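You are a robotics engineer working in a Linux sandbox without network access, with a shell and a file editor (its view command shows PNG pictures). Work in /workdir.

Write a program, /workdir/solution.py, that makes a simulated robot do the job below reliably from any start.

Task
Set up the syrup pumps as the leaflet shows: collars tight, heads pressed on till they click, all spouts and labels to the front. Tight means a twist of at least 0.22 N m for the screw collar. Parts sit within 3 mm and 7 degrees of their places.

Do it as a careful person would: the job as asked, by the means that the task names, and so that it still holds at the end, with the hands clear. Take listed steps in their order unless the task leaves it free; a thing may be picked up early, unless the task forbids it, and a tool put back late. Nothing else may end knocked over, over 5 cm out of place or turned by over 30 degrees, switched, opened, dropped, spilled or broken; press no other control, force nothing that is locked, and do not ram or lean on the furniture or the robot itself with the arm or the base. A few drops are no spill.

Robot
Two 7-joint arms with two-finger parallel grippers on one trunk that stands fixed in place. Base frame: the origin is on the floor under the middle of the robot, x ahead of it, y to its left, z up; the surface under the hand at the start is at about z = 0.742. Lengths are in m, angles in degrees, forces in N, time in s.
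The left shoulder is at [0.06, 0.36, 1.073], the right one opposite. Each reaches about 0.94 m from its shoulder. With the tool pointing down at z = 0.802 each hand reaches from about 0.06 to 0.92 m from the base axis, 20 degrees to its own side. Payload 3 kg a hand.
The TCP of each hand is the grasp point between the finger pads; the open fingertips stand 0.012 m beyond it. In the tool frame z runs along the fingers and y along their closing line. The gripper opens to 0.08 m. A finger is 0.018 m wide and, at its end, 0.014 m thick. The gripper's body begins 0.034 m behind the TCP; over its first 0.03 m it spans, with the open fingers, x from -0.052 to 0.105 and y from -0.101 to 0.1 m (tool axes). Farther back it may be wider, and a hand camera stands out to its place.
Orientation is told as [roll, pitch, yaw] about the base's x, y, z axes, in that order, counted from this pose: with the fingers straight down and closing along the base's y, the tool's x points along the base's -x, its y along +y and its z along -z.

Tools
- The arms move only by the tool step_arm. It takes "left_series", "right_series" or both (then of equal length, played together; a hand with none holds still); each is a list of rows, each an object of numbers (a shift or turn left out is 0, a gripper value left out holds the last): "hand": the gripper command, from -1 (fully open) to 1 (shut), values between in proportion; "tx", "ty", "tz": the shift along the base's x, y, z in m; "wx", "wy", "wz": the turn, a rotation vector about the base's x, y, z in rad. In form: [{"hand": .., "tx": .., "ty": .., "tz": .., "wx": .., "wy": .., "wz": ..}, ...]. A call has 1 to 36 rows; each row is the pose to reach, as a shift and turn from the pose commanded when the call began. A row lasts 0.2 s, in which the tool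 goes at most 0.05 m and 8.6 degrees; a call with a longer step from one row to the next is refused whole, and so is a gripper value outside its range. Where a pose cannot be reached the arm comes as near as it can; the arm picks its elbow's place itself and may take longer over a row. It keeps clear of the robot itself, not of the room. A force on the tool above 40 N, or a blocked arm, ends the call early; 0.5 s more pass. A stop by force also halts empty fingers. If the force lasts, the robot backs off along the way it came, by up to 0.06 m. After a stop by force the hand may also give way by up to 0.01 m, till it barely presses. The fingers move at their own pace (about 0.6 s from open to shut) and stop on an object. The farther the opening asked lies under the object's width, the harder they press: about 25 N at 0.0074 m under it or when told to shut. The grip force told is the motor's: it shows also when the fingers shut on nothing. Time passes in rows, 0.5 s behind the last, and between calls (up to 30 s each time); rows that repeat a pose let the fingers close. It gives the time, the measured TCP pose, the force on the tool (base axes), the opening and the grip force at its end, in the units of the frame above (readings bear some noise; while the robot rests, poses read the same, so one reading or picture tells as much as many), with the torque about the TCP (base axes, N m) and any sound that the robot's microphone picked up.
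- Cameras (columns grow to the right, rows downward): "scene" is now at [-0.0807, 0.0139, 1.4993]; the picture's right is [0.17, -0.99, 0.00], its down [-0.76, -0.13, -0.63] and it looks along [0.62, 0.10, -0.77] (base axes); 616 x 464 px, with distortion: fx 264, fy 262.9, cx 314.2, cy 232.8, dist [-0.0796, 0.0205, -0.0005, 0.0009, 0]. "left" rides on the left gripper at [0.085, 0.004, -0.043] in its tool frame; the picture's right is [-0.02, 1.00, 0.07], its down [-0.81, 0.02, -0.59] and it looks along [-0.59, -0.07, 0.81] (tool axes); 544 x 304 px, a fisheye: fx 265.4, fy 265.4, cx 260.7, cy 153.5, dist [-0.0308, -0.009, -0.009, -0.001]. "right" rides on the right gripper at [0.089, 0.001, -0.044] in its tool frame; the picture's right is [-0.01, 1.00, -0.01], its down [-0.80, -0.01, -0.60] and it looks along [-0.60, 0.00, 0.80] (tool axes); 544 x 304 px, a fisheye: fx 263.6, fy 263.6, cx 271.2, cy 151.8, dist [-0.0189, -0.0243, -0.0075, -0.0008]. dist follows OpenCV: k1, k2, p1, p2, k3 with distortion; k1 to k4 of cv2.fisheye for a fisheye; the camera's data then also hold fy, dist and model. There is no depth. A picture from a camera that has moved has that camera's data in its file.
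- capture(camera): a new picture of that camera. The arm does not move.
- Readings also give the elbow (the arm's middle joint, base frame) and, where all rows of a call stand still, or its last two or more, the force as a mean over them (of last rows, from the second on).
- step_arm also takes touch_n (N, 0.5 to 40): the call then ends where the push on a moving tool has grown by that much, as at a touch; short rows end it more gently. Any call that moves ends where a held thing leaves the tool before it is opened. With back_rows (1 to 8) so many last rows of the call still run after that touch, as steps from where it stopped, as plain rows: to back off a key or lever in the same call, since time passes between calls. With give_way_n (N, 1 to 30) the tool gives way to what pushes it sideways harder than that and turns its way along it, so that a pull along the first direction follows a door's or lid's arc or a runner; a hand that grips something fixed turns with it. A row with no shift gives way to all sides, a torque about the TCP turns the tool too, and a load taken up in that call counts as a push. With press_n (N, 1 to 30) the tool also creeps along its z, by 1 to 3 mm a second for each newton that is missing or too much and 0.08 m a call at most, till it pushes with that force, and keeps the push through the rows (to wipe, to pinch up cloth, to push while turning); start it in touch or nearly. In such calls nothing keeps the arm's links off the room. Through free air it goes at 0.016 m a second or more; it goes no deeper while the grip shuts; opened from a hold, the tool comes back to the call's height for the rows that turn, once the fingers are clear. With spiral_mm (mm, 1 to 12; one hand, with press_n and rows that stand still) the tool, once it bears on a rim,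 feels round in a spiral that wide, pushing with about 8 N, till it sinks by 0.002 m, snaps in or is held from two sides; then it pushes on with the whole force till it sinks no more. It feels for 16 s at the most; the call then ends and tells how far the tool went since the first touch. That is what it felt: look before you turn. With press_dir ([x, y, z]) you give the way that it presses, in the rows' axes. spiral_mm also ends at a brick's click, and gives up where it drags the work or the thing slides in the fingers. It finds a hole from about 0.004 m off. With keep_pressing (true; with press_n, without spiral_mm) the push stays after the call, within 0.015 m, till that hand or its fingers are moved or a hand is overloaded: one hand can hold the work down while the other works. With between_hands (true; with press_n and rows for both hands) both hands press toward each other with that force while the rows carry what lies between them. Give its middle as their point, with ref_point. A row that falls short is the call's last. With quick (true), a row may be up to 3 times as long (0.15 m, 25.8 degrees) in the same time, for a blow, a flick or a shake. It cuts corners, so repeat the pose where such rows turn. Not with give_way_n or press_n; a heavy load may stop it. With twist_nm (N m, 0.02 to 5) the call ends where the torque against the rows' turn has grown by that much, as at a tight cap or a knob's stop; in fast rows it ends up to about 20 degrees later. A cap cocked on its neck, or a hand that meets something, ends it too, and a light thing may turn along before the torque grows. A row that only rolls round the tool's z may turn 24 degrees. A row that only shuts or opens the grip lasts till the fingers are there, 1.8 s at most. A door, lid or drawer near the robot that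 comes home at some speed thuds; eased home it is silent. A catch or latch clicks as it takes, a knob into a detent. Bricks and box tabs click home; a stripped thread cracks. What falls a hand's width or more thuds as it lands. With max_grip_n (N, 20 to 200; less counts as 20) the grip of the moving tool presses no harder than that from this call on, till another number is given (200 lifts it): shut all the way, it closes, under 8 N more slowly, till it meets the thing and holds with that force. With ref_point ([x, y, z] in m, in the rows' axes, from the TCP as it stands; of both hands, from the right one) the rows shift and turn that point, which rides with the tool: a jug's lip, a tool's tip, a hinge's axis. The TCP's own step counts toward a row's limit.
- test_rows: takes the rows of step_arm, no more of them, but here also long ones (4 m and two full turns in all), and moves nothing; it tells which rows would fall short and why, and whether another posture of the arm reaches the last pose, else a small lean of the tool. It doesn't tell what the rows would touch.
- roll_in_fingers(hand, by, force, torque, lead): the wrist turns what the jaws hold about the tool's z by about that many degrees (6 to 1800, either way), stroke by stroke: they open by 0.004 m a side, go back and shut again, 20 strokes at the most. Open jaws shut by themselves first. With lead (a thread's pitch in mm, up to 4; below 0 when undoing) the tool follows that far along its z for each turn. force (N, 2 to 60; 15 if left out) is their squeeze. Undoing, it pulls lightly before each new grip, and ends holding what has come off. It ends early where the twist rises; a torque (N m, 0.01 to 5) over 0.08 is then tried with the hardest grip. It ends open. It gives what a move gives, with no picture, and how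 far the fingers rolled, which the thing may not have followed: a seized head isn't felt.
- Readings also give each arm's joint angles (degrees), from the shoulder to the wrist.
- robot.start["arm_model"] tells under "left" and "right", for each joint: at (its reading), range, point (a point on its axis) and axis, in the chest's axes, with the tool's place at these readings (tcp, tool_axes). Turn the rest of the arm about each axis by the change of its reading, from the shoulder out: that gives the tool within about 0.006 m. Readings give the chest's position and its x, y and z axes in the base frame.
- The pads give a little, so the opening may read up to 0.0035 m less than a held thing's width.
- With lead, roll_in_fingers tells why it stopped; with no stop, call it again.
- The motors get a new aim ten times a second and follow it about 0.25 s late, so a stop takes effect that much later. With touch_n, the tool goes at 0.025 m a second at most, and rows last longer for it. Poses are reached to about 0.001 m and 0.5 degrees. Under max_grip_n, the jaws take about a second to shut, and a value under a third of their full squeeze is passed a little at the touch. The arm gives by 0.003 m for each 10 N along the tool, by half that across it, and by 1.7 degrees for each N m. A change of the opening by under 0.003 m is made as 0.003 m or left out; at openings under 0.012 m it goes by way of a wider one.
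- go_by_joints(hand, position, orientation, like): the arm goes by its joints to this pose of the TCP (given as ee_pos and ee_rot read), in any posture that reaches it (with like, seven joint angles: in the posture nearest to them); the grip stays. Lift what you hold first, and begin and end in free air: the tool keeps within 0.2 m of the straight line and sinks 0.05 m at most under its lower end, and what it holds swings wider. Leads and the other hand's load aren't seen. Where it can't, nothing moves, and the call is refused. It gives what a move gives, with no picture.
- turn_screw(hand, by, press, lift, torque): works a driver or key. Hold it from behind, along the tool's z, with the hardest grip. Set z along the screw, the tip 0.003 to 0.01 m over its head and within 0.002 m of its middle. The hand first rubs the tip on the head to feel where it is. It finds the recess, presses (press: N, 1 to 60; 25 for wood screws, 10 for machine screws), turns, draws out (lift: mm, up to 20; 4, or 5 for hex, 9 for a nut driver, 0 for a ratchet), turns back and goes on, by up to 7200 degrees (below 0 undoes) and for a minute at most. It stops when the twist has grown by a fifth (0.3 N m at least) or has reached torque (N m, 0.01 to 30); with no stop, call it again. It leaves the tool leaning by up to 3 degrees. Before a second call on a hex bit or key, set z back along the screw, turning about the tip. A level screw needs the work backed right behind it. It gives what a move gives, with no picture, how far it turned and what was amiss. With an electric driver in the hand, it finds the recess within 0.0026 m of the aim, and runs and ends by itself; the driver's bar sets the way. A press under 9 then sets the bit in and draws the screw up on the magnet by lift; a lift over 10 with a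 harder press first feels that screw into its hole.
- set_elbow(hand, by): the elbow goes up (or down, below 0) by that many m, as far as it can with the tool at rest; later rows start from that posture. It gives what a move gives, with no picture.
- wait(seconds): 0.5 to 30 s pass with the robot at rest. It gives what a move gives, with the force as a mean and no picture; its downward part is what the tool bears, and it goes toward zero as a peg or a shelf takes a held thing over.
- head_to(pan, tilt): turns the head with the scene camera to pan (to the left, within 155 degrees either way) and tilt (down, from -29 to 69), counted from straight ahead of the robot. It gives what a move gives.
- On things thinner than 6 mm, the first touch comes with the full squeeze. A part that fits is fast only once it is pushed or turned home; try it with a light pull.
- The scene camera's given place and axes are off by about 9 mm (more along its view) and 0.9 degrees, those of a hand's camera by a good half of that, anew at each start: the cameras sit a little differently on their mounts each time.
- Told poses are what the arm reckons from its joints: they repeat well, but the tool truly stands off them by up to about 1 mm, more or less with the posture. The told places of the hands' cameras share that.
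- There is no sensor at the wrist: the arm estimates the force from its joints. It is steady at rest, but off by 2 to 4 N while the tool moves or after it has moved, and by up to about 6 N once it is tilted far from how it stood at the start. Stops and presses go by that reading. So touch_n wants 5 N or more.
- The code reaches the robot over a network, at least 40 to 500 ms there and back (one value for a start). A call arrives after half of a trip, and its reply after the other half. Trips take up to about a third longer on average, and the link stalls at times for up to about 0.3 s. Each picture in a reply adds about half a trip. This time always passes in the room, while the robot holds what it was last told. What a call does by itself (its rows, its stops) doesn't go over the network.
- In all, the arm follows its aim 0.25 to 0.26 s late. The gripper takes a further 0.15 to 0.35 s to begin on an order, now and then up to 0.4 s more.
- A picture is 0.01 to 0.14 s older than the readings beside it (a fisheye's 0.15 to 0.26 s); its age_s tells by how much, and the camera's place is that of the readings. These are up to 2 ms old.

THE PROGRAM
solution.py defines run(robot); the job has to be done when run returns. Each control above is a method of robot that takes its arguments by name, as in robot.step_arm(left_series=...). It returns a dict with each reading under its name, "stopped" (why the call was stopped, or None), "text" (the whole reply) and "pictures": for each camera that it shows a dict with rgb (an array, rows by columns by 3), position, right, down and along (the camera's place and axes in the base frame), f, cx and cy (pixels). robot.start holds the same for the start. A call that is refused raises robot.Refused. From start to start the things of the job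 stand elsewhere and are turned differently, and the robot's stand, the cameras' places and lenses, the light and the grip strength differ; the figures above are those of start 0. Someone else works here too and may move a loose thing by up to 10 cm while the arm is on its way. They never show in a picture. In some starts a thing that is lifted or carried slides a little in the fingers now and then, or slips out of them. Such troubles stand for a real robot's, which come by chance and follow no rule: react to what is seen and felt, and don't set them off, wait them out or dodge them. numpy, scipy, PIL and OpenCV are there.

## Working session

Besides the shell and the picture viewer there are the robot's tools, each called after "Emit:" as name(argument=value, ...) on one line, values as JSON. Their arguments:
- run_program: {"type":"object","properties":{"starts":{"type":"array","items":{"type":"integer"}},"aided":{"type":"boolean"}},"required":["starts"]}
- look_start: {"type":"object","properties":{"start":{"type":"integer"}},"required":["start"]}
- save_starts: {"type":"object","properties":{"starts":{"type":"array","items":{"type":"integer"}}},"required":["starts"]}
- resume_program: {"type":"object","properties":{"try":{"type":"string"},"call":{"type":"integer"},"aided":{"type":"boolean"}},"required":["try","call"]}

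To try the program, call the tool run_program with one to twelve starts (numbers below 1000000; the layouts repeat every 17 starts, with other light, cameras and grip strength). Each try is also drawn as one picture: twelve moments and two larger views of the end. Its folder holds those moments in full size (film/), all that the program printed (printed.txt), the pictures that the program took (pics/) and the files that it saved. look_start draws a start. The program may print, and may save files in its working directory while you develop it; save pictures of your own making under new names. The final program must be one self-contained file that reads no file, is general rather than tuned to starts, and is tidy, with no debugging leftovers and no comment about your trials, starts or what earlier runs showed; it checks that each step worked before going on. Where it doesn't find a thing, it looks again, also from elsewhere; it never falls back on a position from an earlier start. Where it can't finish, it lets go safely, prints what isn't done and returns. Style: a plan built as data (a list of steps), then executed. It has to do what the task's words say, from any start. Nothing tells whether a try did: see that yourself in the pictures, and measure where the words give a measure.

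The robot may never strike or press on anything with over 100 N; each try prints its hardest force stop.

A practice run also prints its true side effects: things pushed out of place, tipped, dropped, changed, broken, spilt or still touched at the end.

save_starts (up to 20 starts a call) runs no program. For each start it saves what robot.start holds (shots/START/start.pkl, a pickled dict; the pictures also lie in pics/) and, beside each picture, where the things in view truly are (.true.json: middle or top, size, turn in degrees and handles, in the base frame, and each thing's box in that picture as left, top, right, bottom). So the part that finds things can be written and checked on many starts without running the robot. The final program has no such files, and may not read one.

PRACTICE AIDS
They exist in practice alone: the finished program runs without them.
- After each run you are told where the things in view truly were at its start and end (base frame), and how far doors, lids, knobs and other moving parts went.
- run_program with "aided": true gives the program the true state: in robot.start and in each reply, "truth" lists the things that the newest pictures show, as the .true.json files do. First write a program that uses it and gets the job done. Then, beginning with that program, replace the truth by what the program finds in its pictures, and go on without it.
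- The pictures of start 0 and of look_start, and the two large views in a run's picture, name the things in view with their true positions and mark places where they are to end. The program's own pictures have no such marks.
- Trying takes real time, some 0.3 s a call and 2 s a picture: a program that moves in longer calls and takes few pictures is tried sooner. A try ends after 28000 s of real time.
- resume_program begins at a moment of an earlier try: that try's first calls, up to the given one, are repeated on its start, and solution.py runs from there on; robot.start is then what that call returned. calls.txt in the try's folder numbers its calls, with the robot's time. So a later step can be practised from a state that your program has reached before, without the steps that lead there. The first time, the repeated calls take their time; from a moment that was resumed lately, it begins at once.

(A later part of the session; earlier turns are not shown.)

Emit:
run_program(starts=[126,127,128,129,130,131,132,133,134,135,136,137], aided=true)

```text
start 126: the program ran to its end; ended at 2322 s after 990 calls; force stops 0; side effects: none; picture: runs/047_start126/film.png
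truly, at the start (base frame, m): drip trough middle [0.508, -0.015, 0.744], turned -107.0 degrees; maple plate middle [0.582, -0.485, 0.757], turned 107.0 degrees; maple bottle middle [0.773, 0.386, 0.79], turned -158.0 degrees; pump stem middle [0.817, -0.285, 0.812], turned 146.0 degrees; berry plate middle [0.541, -0.348, 0.757], turned 107.0 degrees; berry bottle middle [0.644, 0.105, 0.79], turned 54.0 degrees; pump stem middle [0.783, -0.327, 0.812], turned -55.0 degrees; honey plate middle [0.562, -0.417, 0.757], turned 107.0 degrees; honey bottle middle [0.623, 0.2, 0.79], turned -43.0 degrees; pump stem middle [0.749, -0.368, 0.812], turned 136.0 degrees; screw collar middle [0.492, -0.186, 0.745], turned -87.0 degrees; pump head middle [0.848, 0.208, 0.747], turned 63.0 degrees; screw collar middle [0.453, -0.303, 0.745], turned -144.0 degrees; pump head middle [0.793, 0.125, 0.759], turned -115.0 degrees; screw collar middle [0.395, -0.421, 0.745], turned 50.0 degrees; pump head middle [0.736, 0.075, 0.76], turned -82.0 degrees
truly, at the end (base frame, m): drip trough middle [0.616, -0.091, 0.749], turned -102.0 degrees; maple plate middle [0.67, -0.023, 0.758], turned -103.0 degrees; maple bottle middle [0.717, -0.034, 0.795], turned -103.0 degrees; pump stem middle [0.683, -0.183, 0.821], turned 134.0 degrees; berry plate middle [0.653, -0.099, 0.758], turned -103.0 degrees; berry bottle middle [0.7, -0.109, 0.795], turned -103.0 degrees; pump stem middle [0.699, -0.109, 0.821], turned -31.0 degrees; honey plate middle [0.636, -0.174, 0.758], turned -102.0 degrees; honey bottle middle [0.683, -0.183, 0.795], turned -103.0 degrees; pump stem middle [0.717, -0.034, 0.821], turned 154.0 degrees; screw collar middle [0.683, -0.183, 0.848], turned 36.0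 degrees; pump head middle [0.655, -0.177, 0.894], turned -102.0 degrees; screw collar middle [0.7, -0.109, 0.848], turned -77.0 degrees; pump head middle [0.671, -0.103, 0.894], turned -102.0 degrees; screw collar middle [0.717, -0.034, 0.848], turned -99.0 degrees; pump head middle [0.689, -0.028, 0.894], turned -103.0 degrees
All steps are done.

start 127: the program ran to its end; ended at 2118 s after 891 calls; force stops 0; side effects: none; picture: runs/047_start127/film.png
truly, at the start (base frame, m): drip trough middle [0.465, 0.091, 0.757], turned 80.0 degrees; maple plate middle [0.57, -0.237, 0.771], turned 98.0 degrees; maple bottle middle [0.515, 0.264, 0.805], turned 30.0 degrees; pump stem middle [0.74, -0.258, 0.827], turned -114.0 degrees; berry plate middle [0.581, -0.31, 0.771], turned -81.0 degrees; berry bottle middle [0.551, 0.461, 0.805], turned 97.0 degrees; pump stem middle [0.71, -0.305, 0.827], turned 148.0 degrees; honey plate middle [0.591, -0.384, 0.771], turned 98.0 degrees; honey bottle middle [0.595, 0.346, 0.805], turned -103.0 degrees; pump stem middle [0.681, -0.352, 0.827], turned -141.0 degrees; screw collar middle [0.48, -0.125, 0.758], turned -49.0 degrees; pump head middle [0.749, 0.425, 0.761], turned 99.0 degrees; screw collar middle [0.492, -0.247, 0.758], turned -47.0 degrees; pump head middle [0.671, 0.316, 0.761], turned -162.0 degrees; screw collar middle [0.478, -0.349, 0.758], turned -39.0 degrees; pump head middle [0.69, 0.157, 0.761], turned 37.0 degrees
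truly, at the end (base frame, m): drip trough middle [0.572, 0.013, 0.763], turned 86.0 degrees; maple plate middle [0.616, 0.089, 0.772], turned -93.0 degrees; maple bottle middle [0.665, 0.085, 0.81], turned -94.0 degrees; pump stem middle [0.653, -0.072, 0.837], turned -91.0 degrees; berry plate middle [0.611, 0.011, 0.772], turned -93.0 degrees; berry bottle middle [0.659, 0.006, 0.81], turned -94.0 degrees; pump stem middle [0.66, 0.006, 0.837], turned 148.0 degrees; honey plate middle [0.605, -0.069, 0.772], turned -94.0 degrees; honey bottle middle [0.654, -0.072, 0.81], turned -94.0 degrees; pump stem middle [0.665, 0.085, 0.837], turned -90.0 degrees; screw collar middle [0.659, 0.006, 0.865], turned 16.0 degrees; pump head middle [0.624, -0.07, 0.912], turned -93.0 degrees; screw collar middle [0.654, -0.072, 0.865], turned 48.0 degrees; pump head middle [0.635, 0.087, 0.912], turned -94.0 degrees; screw collar middle [0.665, 0.085, 0.865], turned 130.0 degrees; pump head middle [0.63, 0.008, 0.912], turned -94.0 degrees
All steps are done.

start 128: the program ran to its end; ended at 2194 s after 994 calls; force stops 1, the hardest at 40 N; side effects: none; picture: runs/047_start128/film.png
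truly, at the start (base frame, m): drip trough middle [0.379, 0.037, 0.744], turned -94.0 degrees; maple plate middle [0.596, -0.214, 0.758], turned -112.0 degrees; maple bottle middle [0.315, 0.352, 0.792], turned -84.0 degrees; pump stem middle [0.791, -0.089, 0.816], turned 114.0 degrees; berry plate middle [0.625, -0.144, 0.758], turned 68.0 degrees; berry bottle middle [0.35, 0.213, 0.792], turned -26.0 degrees; pump stem middle [0.768, -0.141, 0.816], turned 33.0 degrees; honey plate middle [0.567, -0.284, 0.758], turned -112.0 degrees; honey bottle middle [0.45, 0.363, 0.792], turned 106.0 degrees; pump stem middle [0.745, -0.193, 0.816], turned 152.0 degrees; screw collar middle [0.395, -0.129, 0.745], turned -125.0 degrees; pump head middle [0.537, 0.514, 0.747], turned 69.0 degrees; screw collar middle [0.394, -0.225, 0.745], turned 21.0 degrees; pump head middle [0.598, 0.396, 0.759], turned 130.0 degrees; screw collar middle [0.469, -0.373, 0.745], turned -103.0 degrees; pump head middle [0.565, 0.327, 0.753], turned -90.0 degrees
truly, at the end (base frame, m): drip trough middle [0.462, 0.057, 0.75], turned -79.0 degrees; maple plate middle [0.486, 0.144, 0.759], turned -79.0 degrees; maple bottle middle [0.534, 0.154, 0.798], turned -78.0 degrees; pump stem middle [0.566, -0.006, 0.826], turned 89.0 degrees; berry plate middle [0.502, 0.065, 0.759], turned -79.0 degrees; berry bottle middle [0.551, 0.074, 0.798], turned -79.0 degrees; pump stem middle [0.552, 0.074, 0.826], turned 35.0 degrees; honey plate middle [0.518, -0.015, 0.759], turned -79.0 degrees; honey bottle middle [0.566, -0.005, 0.798], turned -79.0 degrees; pump stem middle [0.533, 0.154, 0.826], turned 178.0 degrees; screw collar middle [0.551, 0.074, 0.854], turned -13.0 degrees; pump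 head middle [0.503, 0.148, 0.903], turned -79.0 degrees; screw collar middle [0.534, 0.154, 0.854], turned 172.0 degrees; pump head middle [0.537, -0.014, 0.903], turned -74.0 degrees; screw collar middle [0.566, -0.005, 0.854], turned 37.0 degrees; pump head middle [0.522, 0.069, 0.903], turned -79.0 degrees
All steps are done.

start 129: the program ran to its end; ended at 2517 s after 1117 calls; force stops 0; side effects: none; picture: runs/047_start129/film.png
truly, at the start (base frame, m): drip trough middle [0.413, 0.187, 0.745], turned -78.0 degrees; maple plate middle [0.543, -0.143, 0.758], turned 86.0 degrees; maple bottle middle [0.419, 0.442, 0.791], turned -8.0 degrees; pump stem middle [0.659, 0.144, 0.814], turned 2.0 degrees; berry plate middle [0.548, -0.07, 0.758], turned 86.0 degrees; berry bottle middle [0.414, 0.69, 0.791], turned -63.0 degrees; pump stem middle [0.647, 0.091, 0.814], turned 73.0 degrees; honey plate middle [0.554, 0.003, 0.758], turned 86.0 degrees; honey bottle middle [0.329, 0.362, 0.791], turned 44.0 degrees; pump stem middle [0.636, 0.037, 0.814], turned -105.0 degrees; screw collar middle [0.361, 0.091, 0.746], turned -9.0 degrees; pump head middle [0.555, 0.596, 0.761], turned -74.0 degrees; screw collar middle [0.43, -0.001, 0.746], turned -80.0 degrees; pump head middle [0.578, 0.529, 0.761], turned -119.0 degrees; screw collar middle [0.446, -0.143, 0.746], turned 93.0 degrees; pump head middle [0.6, 0.406, 0.748], turned -20.0 degrees
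truly, at the end (base frame, m): drip trough middle [0.465, 0.231, 0.75], turned -80.0 degrees; maple plate middle [0.489, 0.314, 0.759], turned -80.0 degrees; maple bottle middle [0.536, 0.322, 0.797], turned -81.0 degrees; pump stem middle [0.564, 0.168, 0.824], turned 13.0 degrees; berry plate middle [0.503, 0.236, 0.759], turned -80.0 degrees; berry bottle middle [0.55, 0.245, 0.797], turned -81.0 degrees; pump stem middle [0.55, 0.245, 0.824], turned 81.0 degrees; honey plate middle [0.517, 0.16, 0.759], turned -80.0 degrees; honey bottle middle [0.564, 0.169, 0.797], turned -79.0 degrees; pump stem middle [0.536, 0.321, 0.824], turned -83.0 degrees; screw collar middle [0.536, 0.322, 0.85], turned 106.0 degrees; pump head middle [0.507, 0.316, 0.898], turned -80.0 degrees; screw collar middle [0.55, 0.245, 0.85], turned 36.0 degrees; pump head middle [0.521, 0.239, 0.897], turned -79.0 degrees; screw collar middle [0.564, 0.169, 0.851], turned 176.0 degrees; pump head middle [0.535, 0.163, 0.897], turned -80.0 degrees
All steps are done.

start 130: the program ran to its end; ended at 2174 s after 938 calls; force stops 0; side effects: none; picture: runs/047_start130/film.png
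truly, at the start (base frame, m): drip trough middle [0.501, 0.092, 0.749], turned 88.0 degrees; maple plate middle [0.567, -0.257, 0.763], turned -85.0 degrees; maple bottle middle [0.484, 0.347, 0.798], turned -52.0 degrees; pump stem middle [0.775, -0.145, 0.822], turned 83.0 degrees; berry plate middle [0.561, -0.193, 0.763], turned 97.0 degrees; berry bottle middle [0.556, 0.525, 0.798], turned 118.0 degrees; pump stem middle [0.745, -0.194, 0.822], turned -53.0 degrees; honey plate middle [0.574, -0.333, 0.763], turned -85.0 degrees; honey bottle middle [0.514, 0.25, 0.798], turned 87.0 degrees; pump stem middle [0.714, -0.242, 0.822], turned -71.0 degrees; screw collar middle [0.47, -0.132, 0.75], turned -26.0 degrees; pump head middle [0.672, 0.485, 0.764], turned -136.0 degrees; screw collar middle [0.456, -0.212, 0.75], turned -174.0 degrees; pump head middle [0.673, 0.38, 0.764], turned -43.0 degrees; screw collar middle [0.478, -0.3, 0.75], turned 24.0 degrees; pump head middle [0.709, 0.293, 0.764], turned 49.0 degrees
truly, at the end (base frame, m): drip trough middle [0.586, 0.097, 0.755], turned 91.0 degrees; maple plate middle [0.625, 0.178, 0.764], turned -89.0 degrees; maple bottle middle [0.676, 0.18, 0.804], turned -89.0 degrees; pump stem middle [0.678, 0.016, 0.832], turned 78.0 degrees; berry plate middle [0.626, 0.097, 0.764], turned -88.0 degrees; berry bottle middle [0.677, 0.098, 0.804], turned -89.0 degrees; pump stem middle [0.678, 0.097, 0.832], turned -45.0 degrees; honey plate middle [0.627, 0.015, 0.764], turned -89.0 degrees; honey bottle middle [0.678, 0.016, 0.804], turned -88.0 degrees; pump stem middle [0.675, 0.179, 0.832], turned -70.0 degrees; screw collar middle [0.677, 0.098, 0.86], turned -15.0 degrees; pump head middle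 [0.644, 0.178, 0.91], turned -88.0 degrees; screw collar middle [0.676, 0.18, 0.86], turned -83.0 degrees; pump head middle [0.647, 0.096, 0.91], turned -89.0 degrees; screw collar middle [0.678, 0.016, 0.86], turned 0.0 degrees; pump head middle [0.647, 0.016, 0.91], turned -90.0 degrees
All steps are done.

start 131: the program ran to its end; ended at 2428 s after 985 calls; force stops 0; side effects: none; picture: runs/047_start131/film.png
truly, at the start (base frame, m): drip trough middle [0.377, 0.119, 0.742], turned 112.0 degrees; maple plate middle [0.555, -0.178, 0.757], turned 97.0 degrees; maple bottle middle [0.345, 0.438, 0.793], turned 177.0 degrees; pump stem middle [0.669, -0.073, 0.818], turned 51.0 degrees; berry plate middle [0.545, -0.098, 0.757], turned 97.0 degrees; berry bottle middle [0.33, 0.289, 0.793], turned 117.0 degrees; pump stem middle [0.707, -0.12, 0.818], turned 65.0 degrees; honey plate middle [0.565, -0.258, 0.757], turned 97.0 degrees; honey bottle middle [0.426, 0.338, 0.793], turned -177.0 degrees; pump stem middle [0.745, -0.166, 0.818], turned -18.0 degrees; screw collar middle [0.423, -0.084, 0.743], turned -35.0 degrees; pump head middle [0.519, 0.53, 0.758], turned 156.0 degrees; screw collar middle [0.436, -0.145, 0.743], turned -66.0 degrees; pump head middle [0.513, 0.429, 0.755], turned -70.0 degrees; screw collar middle [0.462, -0.277, 0.743], turned -155.0 degrees; pump head middle [0.575, 0.315, 0.746], turned -50.0 degrees
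truly, at the end (base frame, m): drip trough middle [0.49, 0.127, 0.748], turned 104.0 degrees; maple plate middle [0.511, 0.222, 0.758], turned -76.0 degrees; maple bottle middle [0.563, 0.234, 0.8], turned -76.0 degrees; pump stem middle [0.563, 0.234, 0.829], turned 29.0 degrees; berry plate middle [0.532, 0.138, 0.758], turned -76.0 degrees; berry bottle middle [0.583, 0.15, 0.8], turned -77.0 degrees; pump stem middle [0.583, 0.151, 0.829], turned 95.0 degrees; honey plate middle [0.552, 0.054, 0.758], turned -76.0 degrees; honey bottle middle [0.604, 0.066, 0.8], turned -76.0 degrees; pump stem middle [0.604, 0.066, 0.829], turned -10.0 degrees; screw collar middle [0.563, 0.234, 0.859], turned 49.0 degrees; pump head middle [0.552, 0.143, 0.911], turned -76.0 degrees; screw collar middle [0.583, 0.15, 0.859], turned -4.0 degrees; pump head middle [0.531, 0.226, 0.911], turned -76.0 degrees; screw collar middle [0.604, 0.066, 0.859], turned -47.0 degrees; pump head middle [0.573, 0.058, 0.911], turned -76.0 degrees
All steps are done.

start 132: the program ran to its end; ended at 2633 s after 1056 calls; force stops 0; side effects: none; picture: runs/047_start132/film.png
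truly, at the start (base frame, m): drip trough middle [0.424, 0.173, 0.741], turned -111.0 degrees; maple plate middle [0.565, -0.128, 0.754], turned 100.0 degrees; maple bottle middle [0.365, 0.418, 0.786], turned -46.0 degrees; pump stem middle [0.705, -0.115, 0.808], turned 41.0 degrees; berry plate middle [0.586, -0.267, 0.754], turned 99.0 degrees; berry bottle middle [0.497, 0.549, 0.786], turned 104.0 degrees; pump stem middle [0.7, -0.167, 0.808], turned 106.0 degrees; honey plate middle [0.576, -0.197, 0.754], turned 99.0 degrees; honey bottle middle [0.678, 0.126, 0.786], turned 86.0 degrees; pump stem middle [0.694, -0.22, 0.808], turned 113.0 degrees; screw collar middle [0.443, -0.025, 0.742], turned 114.0 degrees; pump head middle [0.6, 0.4, 0.747], turned -8.0 degrees; screw collar middle [0.459, -0.125, 0.742], turned 177.0 degrees; pump head middle [0.592, 0.345, 0.755], turned -48.0 degrees; screw collar middle [0.503, -0.18, 0.742], turned -88.0 degrees; pump head middle [0.572, 0.273, 0.755], turned -113.0 degrees
truly, at the end (base frame, m): drip trough middle [0.526, 0.074, 0.746], turned -85.0 degrees; maple plate middle [0.556, 0.154, 0.755], turned -84.0 degrees; maple bottle middle [0.603, 0.157, 0.792], turned -85.0 degrees; pump stem middle [0.618, 0.006, 0.817], turned 58.0 degrees; berry plate middle [0.563, 0.078, 0.755], turned -84.0 degrees; berry bottle middle [0.61, 0.082, 0.792], turned -85.0 degrees; pump stem middle [0.61, 0.081, 0.817], turned 108.0 degrees; honey plate middle [0.571, 0.003, 0.755], turned -85.0 degrees; honey bottle middle [0.617, 0.007, 0.792], turned -85.0 degrees; pump stem middle [0.603, 0.157, 0.817], turned 118.0 degrees; screw collar middle [0.603, 0.157, 0.843], turned 22.0 degrees; pump head middle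 [0.589, 0.003, 0.889], turned -84.0 degrees; screw collar middle [0.61, 0.082, 0.843], turned 68.0 degrees; pump head middle [0.581, 0.078, 0.889], turned -85.0 degrees; screw collar middle [0.617, 0.007, 0.843], turned -169.0 degrees; pump head middle [0.574, 0.154, 0.889], turned -85.0 degrees
All steps are done.

start 133: the program ran to its end; ended at 2167 s after 995 calls; force stops 0; side effects: none; picture: runs/047_start133/film.png
truly, at the start (base frame, m): drip trough middle [0.487, 0.162, 0.75], turned -63.0 degrees; maple plate middle [0.691, -0.183, 0.764], turned 83.0 degrees; maple bottle middle [0.576, 0.475, 0.798], turned -7.0 degrees; pump stem middle [0.823, -0.036, 0.821], turned -28.0 degrees; berry plate middle [0.7, -0.109, 0.764], turned 83.0 degrees; berry bottle middle [0.514, 0.365, 0.798], turned 15.0 degrees; pump stem middle [0.819, -0.092, 0.821], turned -49.0 degrees; honey plate middle [0.709, -0.035, 0.764], turned 83.0 degrees; honey bottle middle [0.446, 0.428, 0.798], turned 103.0 degrees; pump stem middle [0.814, -0.148, 0.821], turned 86.0 degrees; screw collar middle [0.518, 0.005, 0.751], turned -21.0 degrees; pump head middle [0.578, 0.59, 0.753], turned -108.0 degrees; screw collar middle [0.614, -0.12, 0.751], turned -170.0 degrees; pump head middle [0.685, 0.519, 0.765], turned 129.0 degrees; screw collar middle [0.689, -0.283, 0.751], turned 167.0 degrees; pump head middle [0.717, 0.383, 0.751], turned 73.0 degrees
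truly, at the end (base frame, m): drip trough middle [0.589, 0.175, 0.756], turned -76.0 degrees; maple plate middle [0.607, 0.261, 0.765], turned -76.0 degrees; maple bottle middle [0.655, 0.273, 0.804], turned -75.0 degrees; pump stem middle [0.695, 0.118, 0.831], turned -16.0 degrees; berry plate middle [0.628, 0.184, 0.765], turned -76.0 degrees; berry bottle middle [0.675, 0.195, 0.804], turned -76.0 degrees; pump stem middle [0.675, 0.196, 0.831], turned -37.0 degrees; honey plate middle [0.647, 0.107, 0.765], turned -76.0 degrees; honey bottle middle [0.695, 0.118, 0.804], turned -76.0 degrees; pump stem middle [0.656, 0.274, 0.831], turned 102.0 degrees; screw collar middle [0.655, 0.273, 0.858], turned -163.0 degrees; pump head middle [0.627, 0.266, 0.907], turned -76.0 degrees; screw collar middle [0.675, 0.195, 0.859], turned 30.0 degrees; pump head middle [0.646, 0.188, 0.907], turned -75.0 degrees; screw collar middle [0.695, 0.118, 0.859], turned 13.0 degrees; pump head middle [0.666, 0.111, 0.907], turned -76.0 degrees
All steps are done.

start 134: the program ran to its end; ended at 2291 s after 973 calls; force stops 0; side effects: none; picture: runs/047_start134/film.png
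truly, at the start (base frame, m): drip trough middle [0.448, 0.167, 0.739], turned -81.0 degrees; maple plate middle [0.626, -0.191, 0.752], turned 116.0 degrees; maple bottle middle [0.479, 0.557, 0.784], turned -168.0 degrees; pump stem middle [0.732, -0.066, 0.806], turned 148.0 degrees; berry plate middle [0.595, -0.127, 0.752], turned 116.0 degrees; berry bottle middle [0.441, 0.322, 0.784], turned 15.0 degrees; pump stem middle [0.729, -0.119, 0.806], turned 36.0 degrees; honey plate middle [0.657, -0.254, 0.752], turned 116.0 degrees; honey bottle middle [0.522, 0.328, 0.784], turned -103.0 degrees; pump stem middle [0.726, -0.171, 0.806], turned 79.0 degrees; screw collar middle [0.461, -0.003, 0.74], turned 139.0 degrees; pump head middle [0.683, 0.54, 0.743], turned 114.0 degrees; screw collar middle [0.483, -0.078, 0.74], turned -157.0 degrees; pump head middle [0.58, 0.409, 0.754], turned -30.0 degrees; screw collar middle [0.475, -0.247, 0.74], turned -111.0 degrees; pump head middle [0.608, 0.304, 0.743], turned -136.0 degrees
truly, at the end (base frame, m): drip trough middle [0.575, 0.128, 0.745], turned -86.0 degrees; maple plate middle [0.607, 0.206, 0.753], turned -86.0 degrees; maple bottle middle [0.653, 0.209, 0.79], turned -86.0 degrees; pump stem middle [0.665, 0.059, 0.816], turned 148.0 degrees; berry plate middle [0.612, 0.131, 0.753], turned -86.0 degrees; berry bottle middle [0.659, 0.134, 0.79], turned -86.0 degrees; pump stem middle [0.659, 0.134, 0.816], turned 33.0 degrees; honey plate middle [0.618, 0.057, 0.753], turned -86.0 degrees; honey bottle middle [0.665, 0.059, 0.79], turned -86.0 degrees; pump stem middle [0.653, 0.208, 0.816], turned 124.0 degrees; screw collar middle [0.653, 0.209, 0.842], turned 142.0 degrees; pump head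 middle [0.636, 0.058, 0.887], turned -87.0 degrees; screw collar middle [0.665, 0.059, 0.842], turned -147.0 degrees; pump head middle [0.624, 0.206, 0.887], turned -85.0 degrees; screw collar middle [0.659, 0.134, 0.842], turned -93.0 degrees; pump head middle [0.63, 0.132, 0.887], turned -86.0 degrees
All steps are done.

start 135: the program ran to its end; ended at 3048 s after 1300 calls; force stops 1, the hardest at 40 N; side effects: none; picture: runs/047_start135/film.png
truly, at the start (base frame, m): drip trough middle [0.388, 0.145, 0.757], turned -96.0 degrees; maple plate middle [0.572, -0.138, 0.77], turned 59.0 degrees; maple bottle middle [0.444, 0.363, 0.802], turned -36.0 degrees; pump stem middle [0.691, -0.116, 0.824], turned 22.0 degrees; berry plate middle [0.535, -0.199, 0.77], turned 59.0 degrees; berry bottle middle [0.464, 0.569, 0.802], turned -129.0 degrees; pump stem middle [0.68, -0.168, 0.824], turned 67.0 degrees; honey plate middle [0.499, -0.26, 0.77], turned 59.0 degrees; honey bottle middle [0.576, 0.295, 0.802], turned -16.0 degrees; pump stem middle [0.668, -0.22, 0.824], turned 65.0 degrees; screw collar middle [0.381, -0.021, 0.758], turned -85.0 degrees; pump head middle [0.658, 0.513, 0.76], turned 54.0 degrees; screw collar middle [0.475, -0.061, 0.758], turned -115.0 degrees; pump head middle [0.593, 0.463, 0.773], turned 172.0 degrees; screw collar middle [0.473, -0.352, 0.758], turned -26.0 degrees; pump head middle [0.656, 0.366, 0.76], turned 121.0 degrees
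truly, at the end (base frame, m): drip trough middle [0.506, 0.115, 0.762], turned -91.0 degrees; maple plate middle [0.545, 0.189, 0.771], turned -91.0 degrees; maple bottle middle [0.592, 0.189, 0.808], turned -91.0 degrees; pump stem middle [0.589, 0.038, 0.833], turned 33.0 degrees; berry plate middle [0.544, 0.114, 0.771], turned -92.0 degrees; berry bottle middle [0.591, 0.113, 0.808], turned -91.0 degrees; pump stem middle [0.591, 0.113, 0.833], turned 138.0 degrees; honey plate middle [0.543, 0.038, 0.771], turned -91.0 degrees; honey bottle middle [0.59, 0.038, 0.808], turned -91.0 degrees; pump stem middle [0.593, 0.189, 0.833], turned 107.0 degrees; screw collar middle [0.592, 0.189, 0.859], turned -48.0 degrees; pump head middle [0.561, 0.039, 0.905], turned -91.0 degrees; screw collar middle [0.59, 0.038, 0.859], turned -58.0 degrees; pump head middle [0.564, 0.19, 0.905], turned -91.0 degrees; screw collar middle [0.591, 0.113, 0.859], turned -76.0 degrees; pump head middle [0.562, 0.114, 0.905], turned -91.0 degrees
All steps are done.

start 136: the program ran to its end; ended at 2286 s after 1032 calls; force stops 0; side effects: none; picture: runs/047_start136/film.png
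truly, at the start (base frame, m): drip trough middle [0.466, 0.083, 0.751], turned -119.0 degrees; maple plate middle [0.507, -0.333, 0.766], turned 76.0 degrees; maple bottle middle [0.528, 0.37, 0.801], turned -88.0 degrees; pump stem middle [0.644, -0.171, 0.826], turned 5.0 degrees; berry plate middle [0.526, -0.257, 0.766], turned -104.0 degrees; berry bottle middle [0.514, 0.238, 0.801], turned -85.0 degrees; pump stem middle [0.627, -0.227, 0.826], turned -154.0 degrees; honey plate middle [0.546, -0.181, 0.766], turned -104.0 degrees; honey bottle middle [0.623, 0.522, 0.801], turned -78.0 degrees; pump stem middle [0.61, -0.283, 0.826], turned 8.0 degrees; screw collar middle [0.458, -0.075, 0.752], turned -87.0 degrees; pump head middle [0.688, 0.386, 0.767], turned -88.0 degrees; screw collar middle [0.399, -0.149, 0.752], turned -126.0 degrees; pump head middle [0.673, 0.308, 0.767], turned -94.0 degrees; screw collar middle [0.433, -0.249, 0.752], turned 97.0 degrees; pump head middle [0.718, 0.19, 0.755], turned 97.0 degrees
truly, at the end (base frame, m): drip trough middle [0.558, 0.042, 0.758], turned -99.0 degrees; maple plate middle [0.612, 0.118, 0.767], turned -99.0 degrees; maple bottle middle [0.663, 0.109, 0.808], turned -99.0 degrees; pump stem middle [0.636, -0.057, 0.836], turned 14.0 degrees; berry plate middle [0.598, 0.034, 0.767], turned -99.0 degrees; berry bottle middle [0.65, 0.027, 0.808], turned -99.0 degrees; pump stem middle [0.65, 0.027, 0.836], turned -156.0 degrees; honey plate middle [0.546, -0.181, 0.766], turned -104.0 degrees; honey bottle middle [0.636, -0.057, 0.808], turned -99.0 degrees; pump stem middle [0.664, 0.109, 0.836], turned -14.0 degrees; screw collar middle [0.636, -0.057, 0.865], turned -175.0 degrees; pump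 head middle [0.618, 0.032, 0.916], turned -99.0 degrees; screw collar middle [0.663, 0.109, 0.865], turned 170.0 degrees; pump head middle [0.633, 0.114, 0.916], turned -99.0 degrees; screw collar middle [0.65, 0.027, 0.865], turned 36.0 degrees; pump head middle [0.605, -0.052, 0.916], turned -99.0 degrees
Not done: seat the honey plate (bay 3); check the honey plate (bay 3)

start 137: the program ran to its end; ended at 2274 s after 1020 calls; force stops 0; side effects: none; picture: runs/047_start137/film.png
truly, at the start (base frame, m): drip trough middle [0.554, 0.156, 0.754], turned 100.0 degrees; maple plate middle [0.64, -0.046, 0.768], turned 83.0 degrees; maple bottle middle [0.569, 0.35, 0.802], turned -22.0 degrees; pump stem middle [0.89, -0.058, 0.826], turned -59.0 degrees; berry plate middle [0.631, -0.114, 0.768], turned 83.0 degrees; berry bottle middle [0.656, 0.63, 0.802], turned 116.0 degrees; pump stem middle [0.865, -0.108, 0.826], turned -149.0 degrees; honey plate middle [0.622, -0.187, 0.768], turned 81.0 degrees; honey bottle middle [0.533, 0.597, 0.802], turned 30.0 degrees; pump stem middle [0.84, -0.159, 0.826], turned 2.0 degrees; screw collar middle [0.565, -0.014, 0.755], turned -90.0 degrees; pump head middle [0.7, 0.538, 0.77], turned -112.0 degrees; screw collar middle [0.55, -0.085, 0.755], turned -101.0 degrees; pump head middle [0.665, 0.476, 0.77], turned -114.0 degrees; screw collar middle [0.563, -0.146, 0.755], turned -79.0 degrees; pump head middle [0.799, 0.324, 0.757], turned 31.0 degrees
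truly, at the end (base frame, m): drip trough middle [0.647, 0.181, 0.76], turned 93.0 degrees; maple plate middle [0.684, 0.263, 0.769], turned -87.0 degrees; maple bottle middle [0.734, 0.265, 0.808], turned -88.0 degrees; pump stem middle [0.741, 0.103, 0.836], turned -66.0 degrees; berry plate middle [0.688, 0.182, 0.769], turned -87.0 degrees; berry bottle middle [0.738, 0.186, 0.808], turned -87.0 degrees; pump stem middle [0.738, 0.185, 0.836], turned -116.0 degrees; honey plate middle [0.692, 0.101, 0.769], turned -87.0 degrees; honey bottle middle [0.742, 0.104, 0.808], turned -88.0 degrees; pump stem middle [0.734, 0.266, 0.836], turned 31.0 degrees; screw collar middle [0.742, 0.104, 0.864], turned -41.0 degrees; pump head middle [0.707, 0.184, 0.913], turned -89.0 degrees; screw collar middle [0.734, 0.265, 0.864], turned -26.0 degrees; pump head middle [0.703, 0.264, 0.913], turned -87.0 degrees; screw collar middle [0.738, 0.186, 0.864], turned -3.0 degrees; pump head middle [0.71, 0.102, 0.913], turned -87.0 degrees
All steps are done.
```

```bash
cd /workdir && dev/T 047 2>&1 | cut -c1-150 | grep -v "remeasure False 0.0\|confirm False 0.0"; python3 tmp/cb.py 047 | grep "\["; grep -h wind_up runs/047_*/log.txt | awk '{print $3}' | tr -d : | sort -n | tr '\n' ' '
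```

```text
== 047_start126 [990] END cpu 205
[728] confirm False 0.28 moved 0.0 0.0 err 23.0 -41.5 1.0 yaw 109 tilt 4/3
[728] ## seat head (bay 2): head is no longer where it was
[749] remeasure False 0.35 0.36 0.31 moved 0.0 0.0 err 23.0 -41.5 1.0 yaw 109 tilt 4/3
[769] search_for moved 0.8 109.9 err -0.4 -0.8 -0.3 yaw -0 tilt 3/3
== 047_start127 [891] END cpu 175
[262] confirm False 0.21 moved 0.0 0.0 err 1.2 0.5 0.1 yaw 0 tilt 0/0
== 047_start128 [994] END cpu 176
== 047_start129 [1117] END cpu 224
[179] ## seat honey plate (bay 3): plate has slipped out of fingers
[205] search_for moved 136.0 14.7 err 1.1 -0.2 -1.9 yaw 0 tilt 15/15
== 047_start130 [938] END cpu 220
[54] ## seat trough (bay 2): trough is no longer where it was
[85] search_for moved 82.9 179.9 err -0.2 -0.4 -0.4 yaw 0 tilt 1/0
== 047_start131 [985] END cpu 241
[110] ## seat berry plate (bay 2): plate has slipped out of fingers
[133] search_for moved 40.4 179.2 err -0.1 0.2 -0.4 yaw 179 tilt 0/0
[265] ## seat honey bottle (bay 3): bottle has slipped out of fingers
[294] search_for moved 156.1 1.2 err 0.0 0.3 0.1 yaw 0 tilt 0/0
[509] ## seat collar (bay 2): collar is no longer where it was
[549] search_for moved 67.5 74.5 err 0.1 0.4 -0.2 yaw 0 tilt 0/0
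== 047_start132 [1056] END cpu 218
== 047_start133 [978] END cpu 207
== 047_start134 [973] END cpu 172
== 047_start135 [1300] END cpu 330
[152] ## seat berry plate (bay 2): plate has slipped out of fingers
[178] search_for moved 197.0 88.8 err 1.0 -0.3 0.7 yaw -179 tilt 87/90
[464] ## seat collar (bay 1): collar is no longer where it was
[503] search_for moved 91.1 91.5 err 0.9 0.4 -0.8 yaw -0 tilt 0/0
[652] ## seat collar (bay 2): collar has slipped out of fingers
[689] search_for moved 186.9 124.8 err 1.2 -0.3 0.1 yaw 0 tilt 90/90
[748] confirm False 0.19 moved 0.0 0.0 err 0.1 -0.0 -8.9 yaw 0 tilt 0/180
[752] remeasure False 0.17 0.19 0.26 moved 0.0 0.0 err 0.1 -0.0 -8.9 yaw 0 tilt 0/180
[768] search_for moved 9.8 26.3 err 0.2 -0.4 0.8 yaw 0 tilt 1/180
[803] ## tighten collar (bay 2): collar's thread does not take
== 047_start136 [1032] END cpu 280
[145] ## seat honey plate (bay 3): fingers can't get at plate
[168] ## seat honey plate (bay 3): fingers can't get at plate
[192] ## seat honey plate (bay 3): fingers can't get at plate
[214] ## seat honey plate (bay 3): fingers can't get at plate
[379] ## seat stem (bay 3): stem has slipped out of fingers
[421] search_for moved 51.0 11.8 err 0.1 -0.7 -0.8 yaw -0 tilt 0/0
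[987] ## seat honey plate (bay 3): fingers can't get at plate's seat
[999] remeasure False 0.17 0.23 0.23 moved 0.0 0.0 err 122.3 11.2 -21.7 yaw -3 tilt 90/0
[1015] search_for moved 105.5 90.0 err 0.4 -0.6 -0.8 yaw -0 tilt 0/0
[1026] ## seat honey plate (bay 3): fingers can't get at plate's seat
[1032] ## Not done: seat honey plate (bay 3); check honey plate (bay 3)
== 047_start137 [1017] END cpu 211
[731] ## seat head (bay 2): head has slipped out of fingers
[761] search_for moved 166.0 179.9 err -0.4 -0.1 0.6 yaw -0 tilt 180/180
047_start128 -21['482:step_arm-4', '485:step_arm-4', '488:step_arm-3', '491:step_arm-3', '494:step_arm-4', '497:step_arm-2'] +0 +0 +0
047_start132 +0 +2['872:step_arm+2'] +19['896:step_arm+19']
0.15 0.31 0.38 0.39 0.40 0.40 0.41 0.42 0.42 0.43 0.44 0.46 0.46 0.46 0.46 0.47 0.47 0.48 0.48 0.48 0.49 0.49 0.49 0.49 0.50 0.50 0.50 0.50 0.51 0.52 0.53 0.54 0.54 0.55 0.57 0.58 0.58 
```

```bash
cd /workdir && dev/L 047_start136 30 216 130 | grep -v "step_arm\|lowered\|measure_load\|stem\|collar\|bottle\| head" | head -50; python3 dev/w.py 047_start136:145; sed -n 1,245p src/40_world.py
```

```text
[32] rack merit 0.53
[39] table 0.7416 [0.742] scale 0.999
[39] rack [0.608 0.033 0.76 ] 
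[39] leaflet [0.965 0.234 0.869] 
[39] stand [ 0.628 -0.228 0.799] 
[39] holder [ 0.527 -0.258 0.75 ] 
[39] board [0.701 0.32 0.748] 
[39] trough [0.467 0.082 0.751] err 1.1 -1.3 0.1 yaw 0 tilt 0/0
[39] maple plate [ 0.508 -0.334 0.765] err 0.6 -0.6 -0.8 yaw 179 tilt 0/0
[39] berry plate [ 0.528 -0.258 0.765] err 1.6 -0.8 -0.8 yaw -0 tilt 0/0
[39] honey plate [ 0.669 -0.172 0.744] err 122.9 9.3 -21.7 yaw -3 tilt 90/0
[43] STEP seat trough (bay 2) t 153 cpu 108
[47] confirm True 0.41 0.42 0.41 moved 1.0 0.1 err 0.3 -0.8 0.1 yaw 1 tilt 0/0
[47] legs [('left', 52, 0, 'lean', 0, [0.557, 0.041, 0.747])] True from [0.466 0.082 0.751]
[51] confirm True 0.39 0.39 0.39 moved 0.3 0.1 err 0.0 -0.6 0.1 yaw 1 tilt 0/0
[67] confirm True 0.33 0.35 0.38 moved 0.9 0.1 err -0.8 -1.8 -1.2 yaw -0 tilt 0/0
[67] STEP seat maple plate (bay 1) t 202 cpu 111
[76] confirm True 0.51 0.4 0.42 moved 0.1 0.1 err 0.5 -0.6 -0.8 yaw 179 tilt 0/0
[76] find_print 0.5 0.8 0.3 0.3 moved 0.0 180.0 err 0.5 -0.6 -0.8 yaw -1 tilt 0/0
[76] legs [('right', 52, 0, 'lean', 0, [0.613, 0.117, 0.747])] True from [ 0.507 -0.334 0.765]
[82] confirm True 0.67 0.68 0.76 moved 0.2 0.0 err 0.3 -0.7 -0.8 yaw -1 tilt 0/0
[100] confirm True 0.4 0.39 0.5 moved 0.3 0.0 err 1.3 -1.0 -1.1 yaw -0 tilt 0/0
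[100] find_print 0.91 0.1 0.3 0.3 moved 0.0 0.0 err 1.3 -1.0 -1.1 yaw -0 tilt 0/0
[100] STEP seat berry plate (bay 2) t 281 cpu 114
[106] confirm True 0.49 0.41 0.62 moved 0.4 0.1 err 1.2 -0.7 -0.8 yaw -0 tilt 0/0
[106] find_print 0.91 0.5 0.3 0.3 moved 0.0 0.0 err 1.2 -0.7 -0.8 yaw -0 tilt 0/0
[106] legs [('right', 52, 0, 'lean', 15, [0.599, 0.034, 0.747])] True from [ 0.527 -0.258 0.765]
[112] confirm True 0.73 0.75 0.78 moved 0.2 0.1 err 1.1 -0.7 -0.8 yaw -0 tilt 0/0
[128] confirm True 0.62 0.64 0.58 moved 1.0 0.1 err 1.0 -0.3 -1.1 yaw -0 tilt 0/0
[128] find_print 0.91 0.16 0.3 0.3 moved 0.0 0.0 err 1.0 -0.3 -1.1 yaw -0 tilt 0/0
[128] STEP seat honey plate (bay 3) t 339 cpu 117
[138] confirm True 0.33 0.35 0.39 moved 0.4 0.0 err 122.6 9.5 -21.7 yaw -3 tilt 90/0
[145] find_print 0.5 0.5 0.5 0.5 moved 0.0 0.0 err 122.6 9.5 -21.7 yaw -3 tilt 90/0
[145] ## seat honey plate (bay 3): fingers can't get at plate
[147] recovered
[162] remeasure True 0.23 0.27 moved 3.3 0.5 err 122.4 12.6 -21.7 yaw -4 tilt 90/0
[168] find_print 0.5 0.5 0.5 0.5 moved 0.0 0.0 err 122.4 12.6 -21.7 yaw -4 tilt 90/0
[168] ## seat honey plate (bay 3): fingers can't get at plate
[170] recovered
[170] STEP seat honey plate (bay 3) t 433 cpu 148
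[186] remeasure True 0.25 0.29 moved 0.5 1.1 err 121.8 12.4 -21.7 yaw -5 tilt 90/0
[192] find_print 0.5 0.5 0.5 0.5 moved 0.0 0.0 err 121.8 12.4 -21.7 yaw -5 tilt 90/0
[192] ## seat honey plate (bay 3): fingers can't get at plate
[194] recovered
[210] remeasure True 0.26 0.28 moved 0.9 0.5 err 121.1 12.0 -21.7 yaw -4 tilt 90/0
[214] find_print 0.5 0.5 0.5 0.5 moved 0.0 0.0 err 121.1 12.0 -21.7 yaw -4 tilt 90/0
[214] ## seat honey plate (bay 3): fingers can't get at plate
[216] recovered

# ---------------------------------------------------------------------------------------------- the work area

NOMINAL_TABLE, NOMINAL_SCALE = 0.742, 0.97
WORK_AREA = np.array([(0.2, -0.62), (1.02, 0.8)])

# The things to find, with how many there are of each, in the order in which they are best told apart.
INVENTORY = {"bottle": 3, "stand": 1, "holder": 1, "board": 1, "trough": 1, "plate": 3, "stem": 3, "collar": 3,
             "head": 3}

# For each kind: the search grid (mm), the yaws to try, and the ways it can rest as (roll, pitch, mm above the table).
SEARCHES = {
    "rack foot": (8, range(-88, 92, 4), [(0, 0, 0)]),
    "leaflet foot": (8, range(-45, 48, 3), [(0, 0, 0)]),
    "stand": (8, range(-90, 90, 5), [(0, 0, 0)]),
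    "holder": (5, range(-90, 90, 3), [(0, 0, 0)]),
    "board": (6, range(-90, 90, 5), [(0, 0, 0)]),
    "trough": (4, range(-90, 90, 3), [(0, 0, 0)]),
    "plate": (3, range(-90, 90, 10), [(0, 0, 5), (0, 90, 0), (0, 90, 15)]),
    "bottle": (6, range(0, 360, 10), [(0, 0, 0), (0, 90, 0)]),
    "stem": (4, range(0, 360, 6), [(0, 0, 6), (0, 83, 0), (0, 105, 0)]),
    "collar": (4, range(0, 180, 15), [(0, 0, 0), (0, 90, 0)]),
    "head": (3, range(0, 360, 5), [(0, 0, 0), (0, 0, 12), (0, 15, 0), (0, 15, 12), (0, -12, 12),
                                   (75, -7, 0), (-75, -7, 0), (180, 0, 0)]),
}

# The heights of the print on the front face and of a plain patch beside it (mm), and the turns that change nothing
# but the print's place.
PRINTS = {"bottle": ((52, 80), (36, 44), [turn(Z, angle) for angle in (0, 90, 180, 270)]),
          "plate": ((21.5, 27.5), (31.5, 34.5), [pose(), turn(Z, 180), turn(X, 180), turn(Y, 180)])}

# The merits from which the rack and other things count as found in a search, and as confirmed by close views.
RACK_FOUND, FOUND, CONFIRMED = 0.38, 0.1, 0.22

# The share of a thing that has to show its colour, and the share of it that may look like the table.
COLOUR_SHARES = {"vivid": (0.08, 0.015), "white": (0.18, 0.14), "dark": (0.5, 0.015), "wood": (0.0, 0.05)}


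class World:
    """What is known of the table and the things on it."""

    def __init__(self):
        self.table, self.table_slack, self.scale = NOMINAL_TABLE, 10 * MM, NOMINAL_SCALE
        self.outline = self.bare = None
        self.known = []

    def bodies(self, *kinds, but=()):
        return [body for body in self.known if (not kinds or body.kind in kinds) and body not in but]

    def new_body(self, kind):
        return Body(kind, shape_of(kind), shift(self.table * Z), self.scale, COLOURS[kind])

    def resize(self, factor, rise):
        for body in self.known:
            body.scale *= factor
            body.pose = shift(((body.pose[2, 3] - self.table) * (factor - 1) + rise) * Z) @ body.pose
        self.scale *= factor
        self.table += rise

    def cloud(self, but=()):
        """Points all over the known things."""
        return np.vstack([np.empty((0, 3))] + [body.to_base(body.shape.cloud) for body in self.bodies(but=but)])

    def distance_field(self, but=()):
        """A function that tells how far points are from the table and from the things near them."""
        tree = KDTree(self.cloud(but)[::3])
        return lambda points: np.minimum(tree.query(points, distance_upper_bound=0.08)[0], points[..., 2] - self.table)

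    def headroom(self, points, but=()):
        """How far each point lies above the height at which it can pass over everything near it."""
        def cells(places):
            return tuple(np.moveaxis((places[..., :2] / 0.01 + (50, 120)).astype(int).clip(0, 239), -1, 0))

        cloud = self.cloud(but)
        heights = np.full((240, 240), self.table + (0.125 if len(self.bodies("stem")) == 3 else 0.175))
        np.maximum.at(heights, cells(cloud), cloud[:, 2])
        return points[..., 2] - ndimage.maximum_filter(heights, 7)[cells(points)] - 0.02

    def resting(self, body, roll, pitch, height):
        """The body's pose when it rests this way over the base's origin."""
        tipped = body.at(turn(Y, pitch) @ turn(X, roll))
        lowest = tipped.corners[:, 2].min()
        return shift((*-tipped.middle[:2], self.table + height * MM * body.scale - lowest)) @ tipped.pose

    def toppled(self, body):
        """The body once it has tipped onto the likeliest face on which it can lie on the table."""
        faces, down = body.shape.resting_faces, -body.pose[2, :3]
        tipped = body.turned(swing(faces[np.argmax(faces @ (*down, 10)), :3], down), body.shape.middle)
        return body.at(shift((self.table - tipped.corners[:, 2].min()) * Z) @ tipped.pose)

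    def sunk(self, body):
        return body.corners[:, 2].min() < self.table - 4.5 * MM

    def settle(self, body, views, others):
        """As fit, for a roughly found thing at rest. It stands level or lies flat unless it clearly does not."""
        def overlap(trial):
            points = trial.to_base(trial.shape.cloud) + 2.5 * MM * Z
            return -min(other.distance(points).min(initial=0) for other in others)

        if body.kind not in SEATS:
            return fit(body, views, others, LEVEL_SLACK, (20, 20, 14, *FAR))
        level = fit(body, views, others, LEVEL_SLACK, FAR[1:])
        tipped = body.at(body.pose)
        free = fit(tipped, views, others, FREE_SLACK, FAR[2:])
        before, after = body.corners[:, 2], tipped.corners[:, 2]
        changed = np.abs(after - before).max() > (6 * MM if after.min() < before.min() - 2.5 * MM else 4 * MM)
        clearly = free > level + 0.08 and (changed or level < 0.25) and overlap(tipped) < overlap(body) + 3 * MM
        if body.on_a_face and (self.sunk(tipped) or not clearly):
            return level
        flat, merits = self.toppled(tipped), {tipped: free}
        if flat.matches(tipped, 8 * MM):
            merits[flat] = fit(flat, views, others, LEVEL_SLACK, FAR[3:])
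        best = flat if merits.get(flat, -1) > 0.65 * free and overlap(flat) < 1.5 * MM else tipped
        body.pose = best.pose
        return merits[best]

    def find_table(self, views):
        """Notes the outline of the table top, and points in the midst of its bare stretches."""
        grid = np.stack(np.meshgrid(np.arange(0.1, 1.3, 0.01), np.arange(-0.8, 1.0, 0.01), [self.table]), -1)[:, :, 0]
        bare = ndimage.binary_opening(colour_volume(views, "table", [], grid) > 0.15, np.ones((5, 5)))
        patches = ndimage.label(bare)[0]
        large = (np.bincount(patches.ravel()) > 200)[patches] & bare
        if not large.any():
            raise Trouble("the table top is not in sight")
        self.outline = ConvexHull(grid[large, :2]).equations
        self.bare = grid[ndimage.distance_transform_edt(large) > 3]

    def inside_table(self, points, front=True):
        """How far each point lies within the table's edges, with or without the edge that faces the robot."""
        edges = self.outline[front | (self.outline[:, 0] > -0.7)]
        return -(points[..., :2] @ edges[:, :2].T + edges[:, 2]).max(-1)

    def off_the_walls(self, tools):
        """At which of the poses the hand and the wrist keep away from whatever stands round the table."""
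        return self.inside_table(tip_and_wrist(tools), front=False).min(0) > 0.05

    def free_places(self, body):
        """Poses in which the body can be put down with room round it: upright, or lying as it does."""
        cloud = self.cloud(but=[body])[::7]
        apart = np.linalg.norm(self.bare[:, None, :2] - cloud[:, :2], axis=2) - 0.06 * (cloud[:, 2] > self.table + 0.04)
        room = np.minimum(apart.min(1), self.inside_table(self.bare)) - body.shape.radius
        merit = np.minimum(room, 0.04) - 0.15 * np.linalg.norm(self.bare[:, :2] - (0.52, 0), axis=1)
        spots = []
        for point in self.bare[np.argsort(-merit)]:
            if len(spots) < 5 and all(np.linalg.norm(point - spot) > 0.07 for spot in spots):
                spots.append(point)
        rests = [self.resting(body, *SEARCHES[body.kind][2][body.kind == "stem"][:2], 0)]
        if body.pose[2, 2] < 0.8:
            rests.append(shift(body.middle * (-1, -1, 0)) @ self.toppled(body).pose)
        return [shift(spot * (1, 1, 0)) @ turn(Z, yaw) @ rest
                for spot in spots for yaw in range(0, 360, 30) for rest in rests]

    def candidates(self, kind, views, count, region=WORK_AREA, but=()):
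        """The places on the table where the colours suggest a thing of this kind."""
        body, (cell, yaws, rests) = self.new_body(kind), SEARCHES[kind]
        rests = [self.resting(body, *rest) for rest in rests]
        found = search(body, rests, yaws, views, self.bodies(but=but), region, cell * MM)
        chosen = []
        for trial in (body.at(place) for _, place in found):
            crowd = sum(gap_between(trial.pose, other.pose)[0] < 0.03 for other in chosen)
            if len(chosen) < count and crowd < min(len(rests), 4) and self.inside_table(trial.middle) > -0.01:
                chosen.append(trial)
        return with_look_alikes(chosen)

    def leaning_places(self, kind, views, region, but=()):
        """The places where the views suggest a thing of this kind that need not rest flat."""
        others, corners = self.bodies(but=but), np.column_stack([region, self.table + np.array([-0.002, 0.2])])
        trials = with_look_alikes(tumbled(self.new_body(kind), views, others, *corners))
        for trial in trials:
            fit(trial, nearest_views(views, trial, others), others, 2 * FREE_SLACK, FAR)
            if kind in ("plate", "collar") and trial.pose[2, 2] < 0:
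                trial.pose = trial.turned(turn(X, 180), trial.shape.middle).pose
        return [trial for trial in trials if not self.sunk(trial)]

    def stock_places(self, kind, views, but=()):
        """The places in the stem stand or the plate holder where a thing of this kind may be."""
        body = self.new_body(kind)
        if kind == "stem":
            return [body.at(stand.pose @ shift(np.array([0, y, STAND_FOOT]) * MM * self.scale))
                    for stand in self.bodies("stand") for y in (-STAND_PITCH, 0, STAND_PITCH)]
        places = [holder.pose @ shift(np.array([0, y, HOLDER_FOOT]) * MM * self.scale)
                  for holder in self.bodies("holder") for y in range(-96, 97, 8)]
        if kind != "plate" or not places:
            return []
        scores = colour_contrast(body, places, views, self.bodies(but=but))
        return [body.at(places[i]) for i in np.flatnonzero(scores > 0.4 * scores.max())]

    def seat_pose(self, kind, base, bay):
        """Where a part belongs: upright on its base, and turned like the rack."""
        seat, rack = SEATS[kind], self.bodies("rack")[0]
        y = BAYS[bay] if base.kind == "rack" else 0.0
        point = base.to_base(np.array([seat.x, y, seat.z]) * MM)
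        if base.kind == "stem":
            point[:2] = base.to_base(SEATS["head"].z * MM * Z)[:2]
        return pose(rack.pose[:3, :3], point)

    def seat_places(self, kind, but=()):
        """The seats into which a part of this kind may have fallen."""
        bases = self.bodies(SEATS[kind].base, but=but) if kind in SEATS else []
        return [self.new_body(kind).at(self.seat_pose(kind, base, bay))
                for base in bases for bay in range(3 if base.kind == "rack" else 1)]

    def best_of(self, trials, views, count=1, but=()):
        """Fits the trials to the views and returns the best ones that don't overlap anything."""
        others, merits, chosen = self.bodies(but=but), {}, []
        for trial in trials:
            near = nearest_views(views, trial, others)
            edges = self.settle(trial, near, others) * (1 if trial.on_a_face else 0.85)
            merits[trial] = edges * np.sqrt(max(colour_contrast(trial, [trial.pose], near, others)[0], 0))
        for trial in sorted(trials, key=merits.get, reverse=True):
            inner = probe_points(trial, 6 * MM)[0]
            if (merits[trial] > max([FOUND] + [0.5 * merits[best] for best in chosen]) and not self.sunk(trial)
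                    and all(np.mean(other.distance(inner) < -2 * MM) < 0.2 for other in others
                            if (trial.kind, other.kind) != ("stem", "bottle") or trial.pose[2, 2] < 0.9)
                    and all(np.mean(other.distance(inner) < 2 * MM) < 0.2 for other in chosen)):
                chosen.append(trial)
        return chosen[:count]

    def gather(self, kind, views):
        """Adds those things of this kind that are not known yet, as far as the views show them."""
        for attempt in range(INVENTORY[kind] + 1):
            missing = INVENTORY[kind] - len(self.bodies(kind))
            if missing:
                trials = self.candidates(kind, views, 6 + 4 * missing) if attempt else self.stock_places(kind, views)
                self.known += self.best_of(trials, views, missing)

    def start_from(self, rack, views):
        """Calibrates from scratch on this guess of the rack's place; returns how well the views then agree."""
        self.table, self.scale, self.known = rack.pose[2, 3], rack.scale, [rack.at(rack.pose)]
        for view in views:
            view.wobble, view.mount.error = np.zeros(6), pose()
        calibrate(self, views, self.known, (20, 14, 10, 7, 5, 4, 3))
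        return fit(self.known[0], views, [], STILL_SLACK, (3, 3))

    def find_rack(self, views):
        """Forgets all things and looks for the rack."""
        self.table, self.table_slack, self.scale, self.known = NOMINAL_TABLE, 10 * MM, NOMINAL_SCALE, []
        learn_table_tint(views, self.table)
        self.find_table(views)
        offsets = [shift(np.array([x, y, 0]) * MM) @ turn(Z, yaw)
                   for x in (-28, 0, 28) for y in (-28, 0, 28) for yaw in (-8, 8, 180)]
        guesses = [self.new_body("rack").at(foot.pose @ offset)
                   for foot in self.candidates("rack foot", views, 5) for offset in offsets]
        merits = {rack: self.start_from(rack, views) for rack in guesses}
        if not merits or self.start_from(max(merits, key=merits.get), views) < RACK_FOUND:Traceback (most recent call last):
  File "/workdir/dev/w.py", line 9, in <module>
    i=[i for i,x in enumerate(r.snaps) if x[4] and x[4][-1]==c][0]; W,p,V=r.state(r.snaps[i]); p.pose=r.snaps[i+1][2][r.snaps[i][3]][2] if r.snaps[i][1]!='measure_load' else p.pose
      ~~~~~~~~~~~~~~~~~~~~~~~~~~~~~~~~~~~~~~~~~~~~~~~~~~~~~~~~~^^^
IndexError: list index out of range
```

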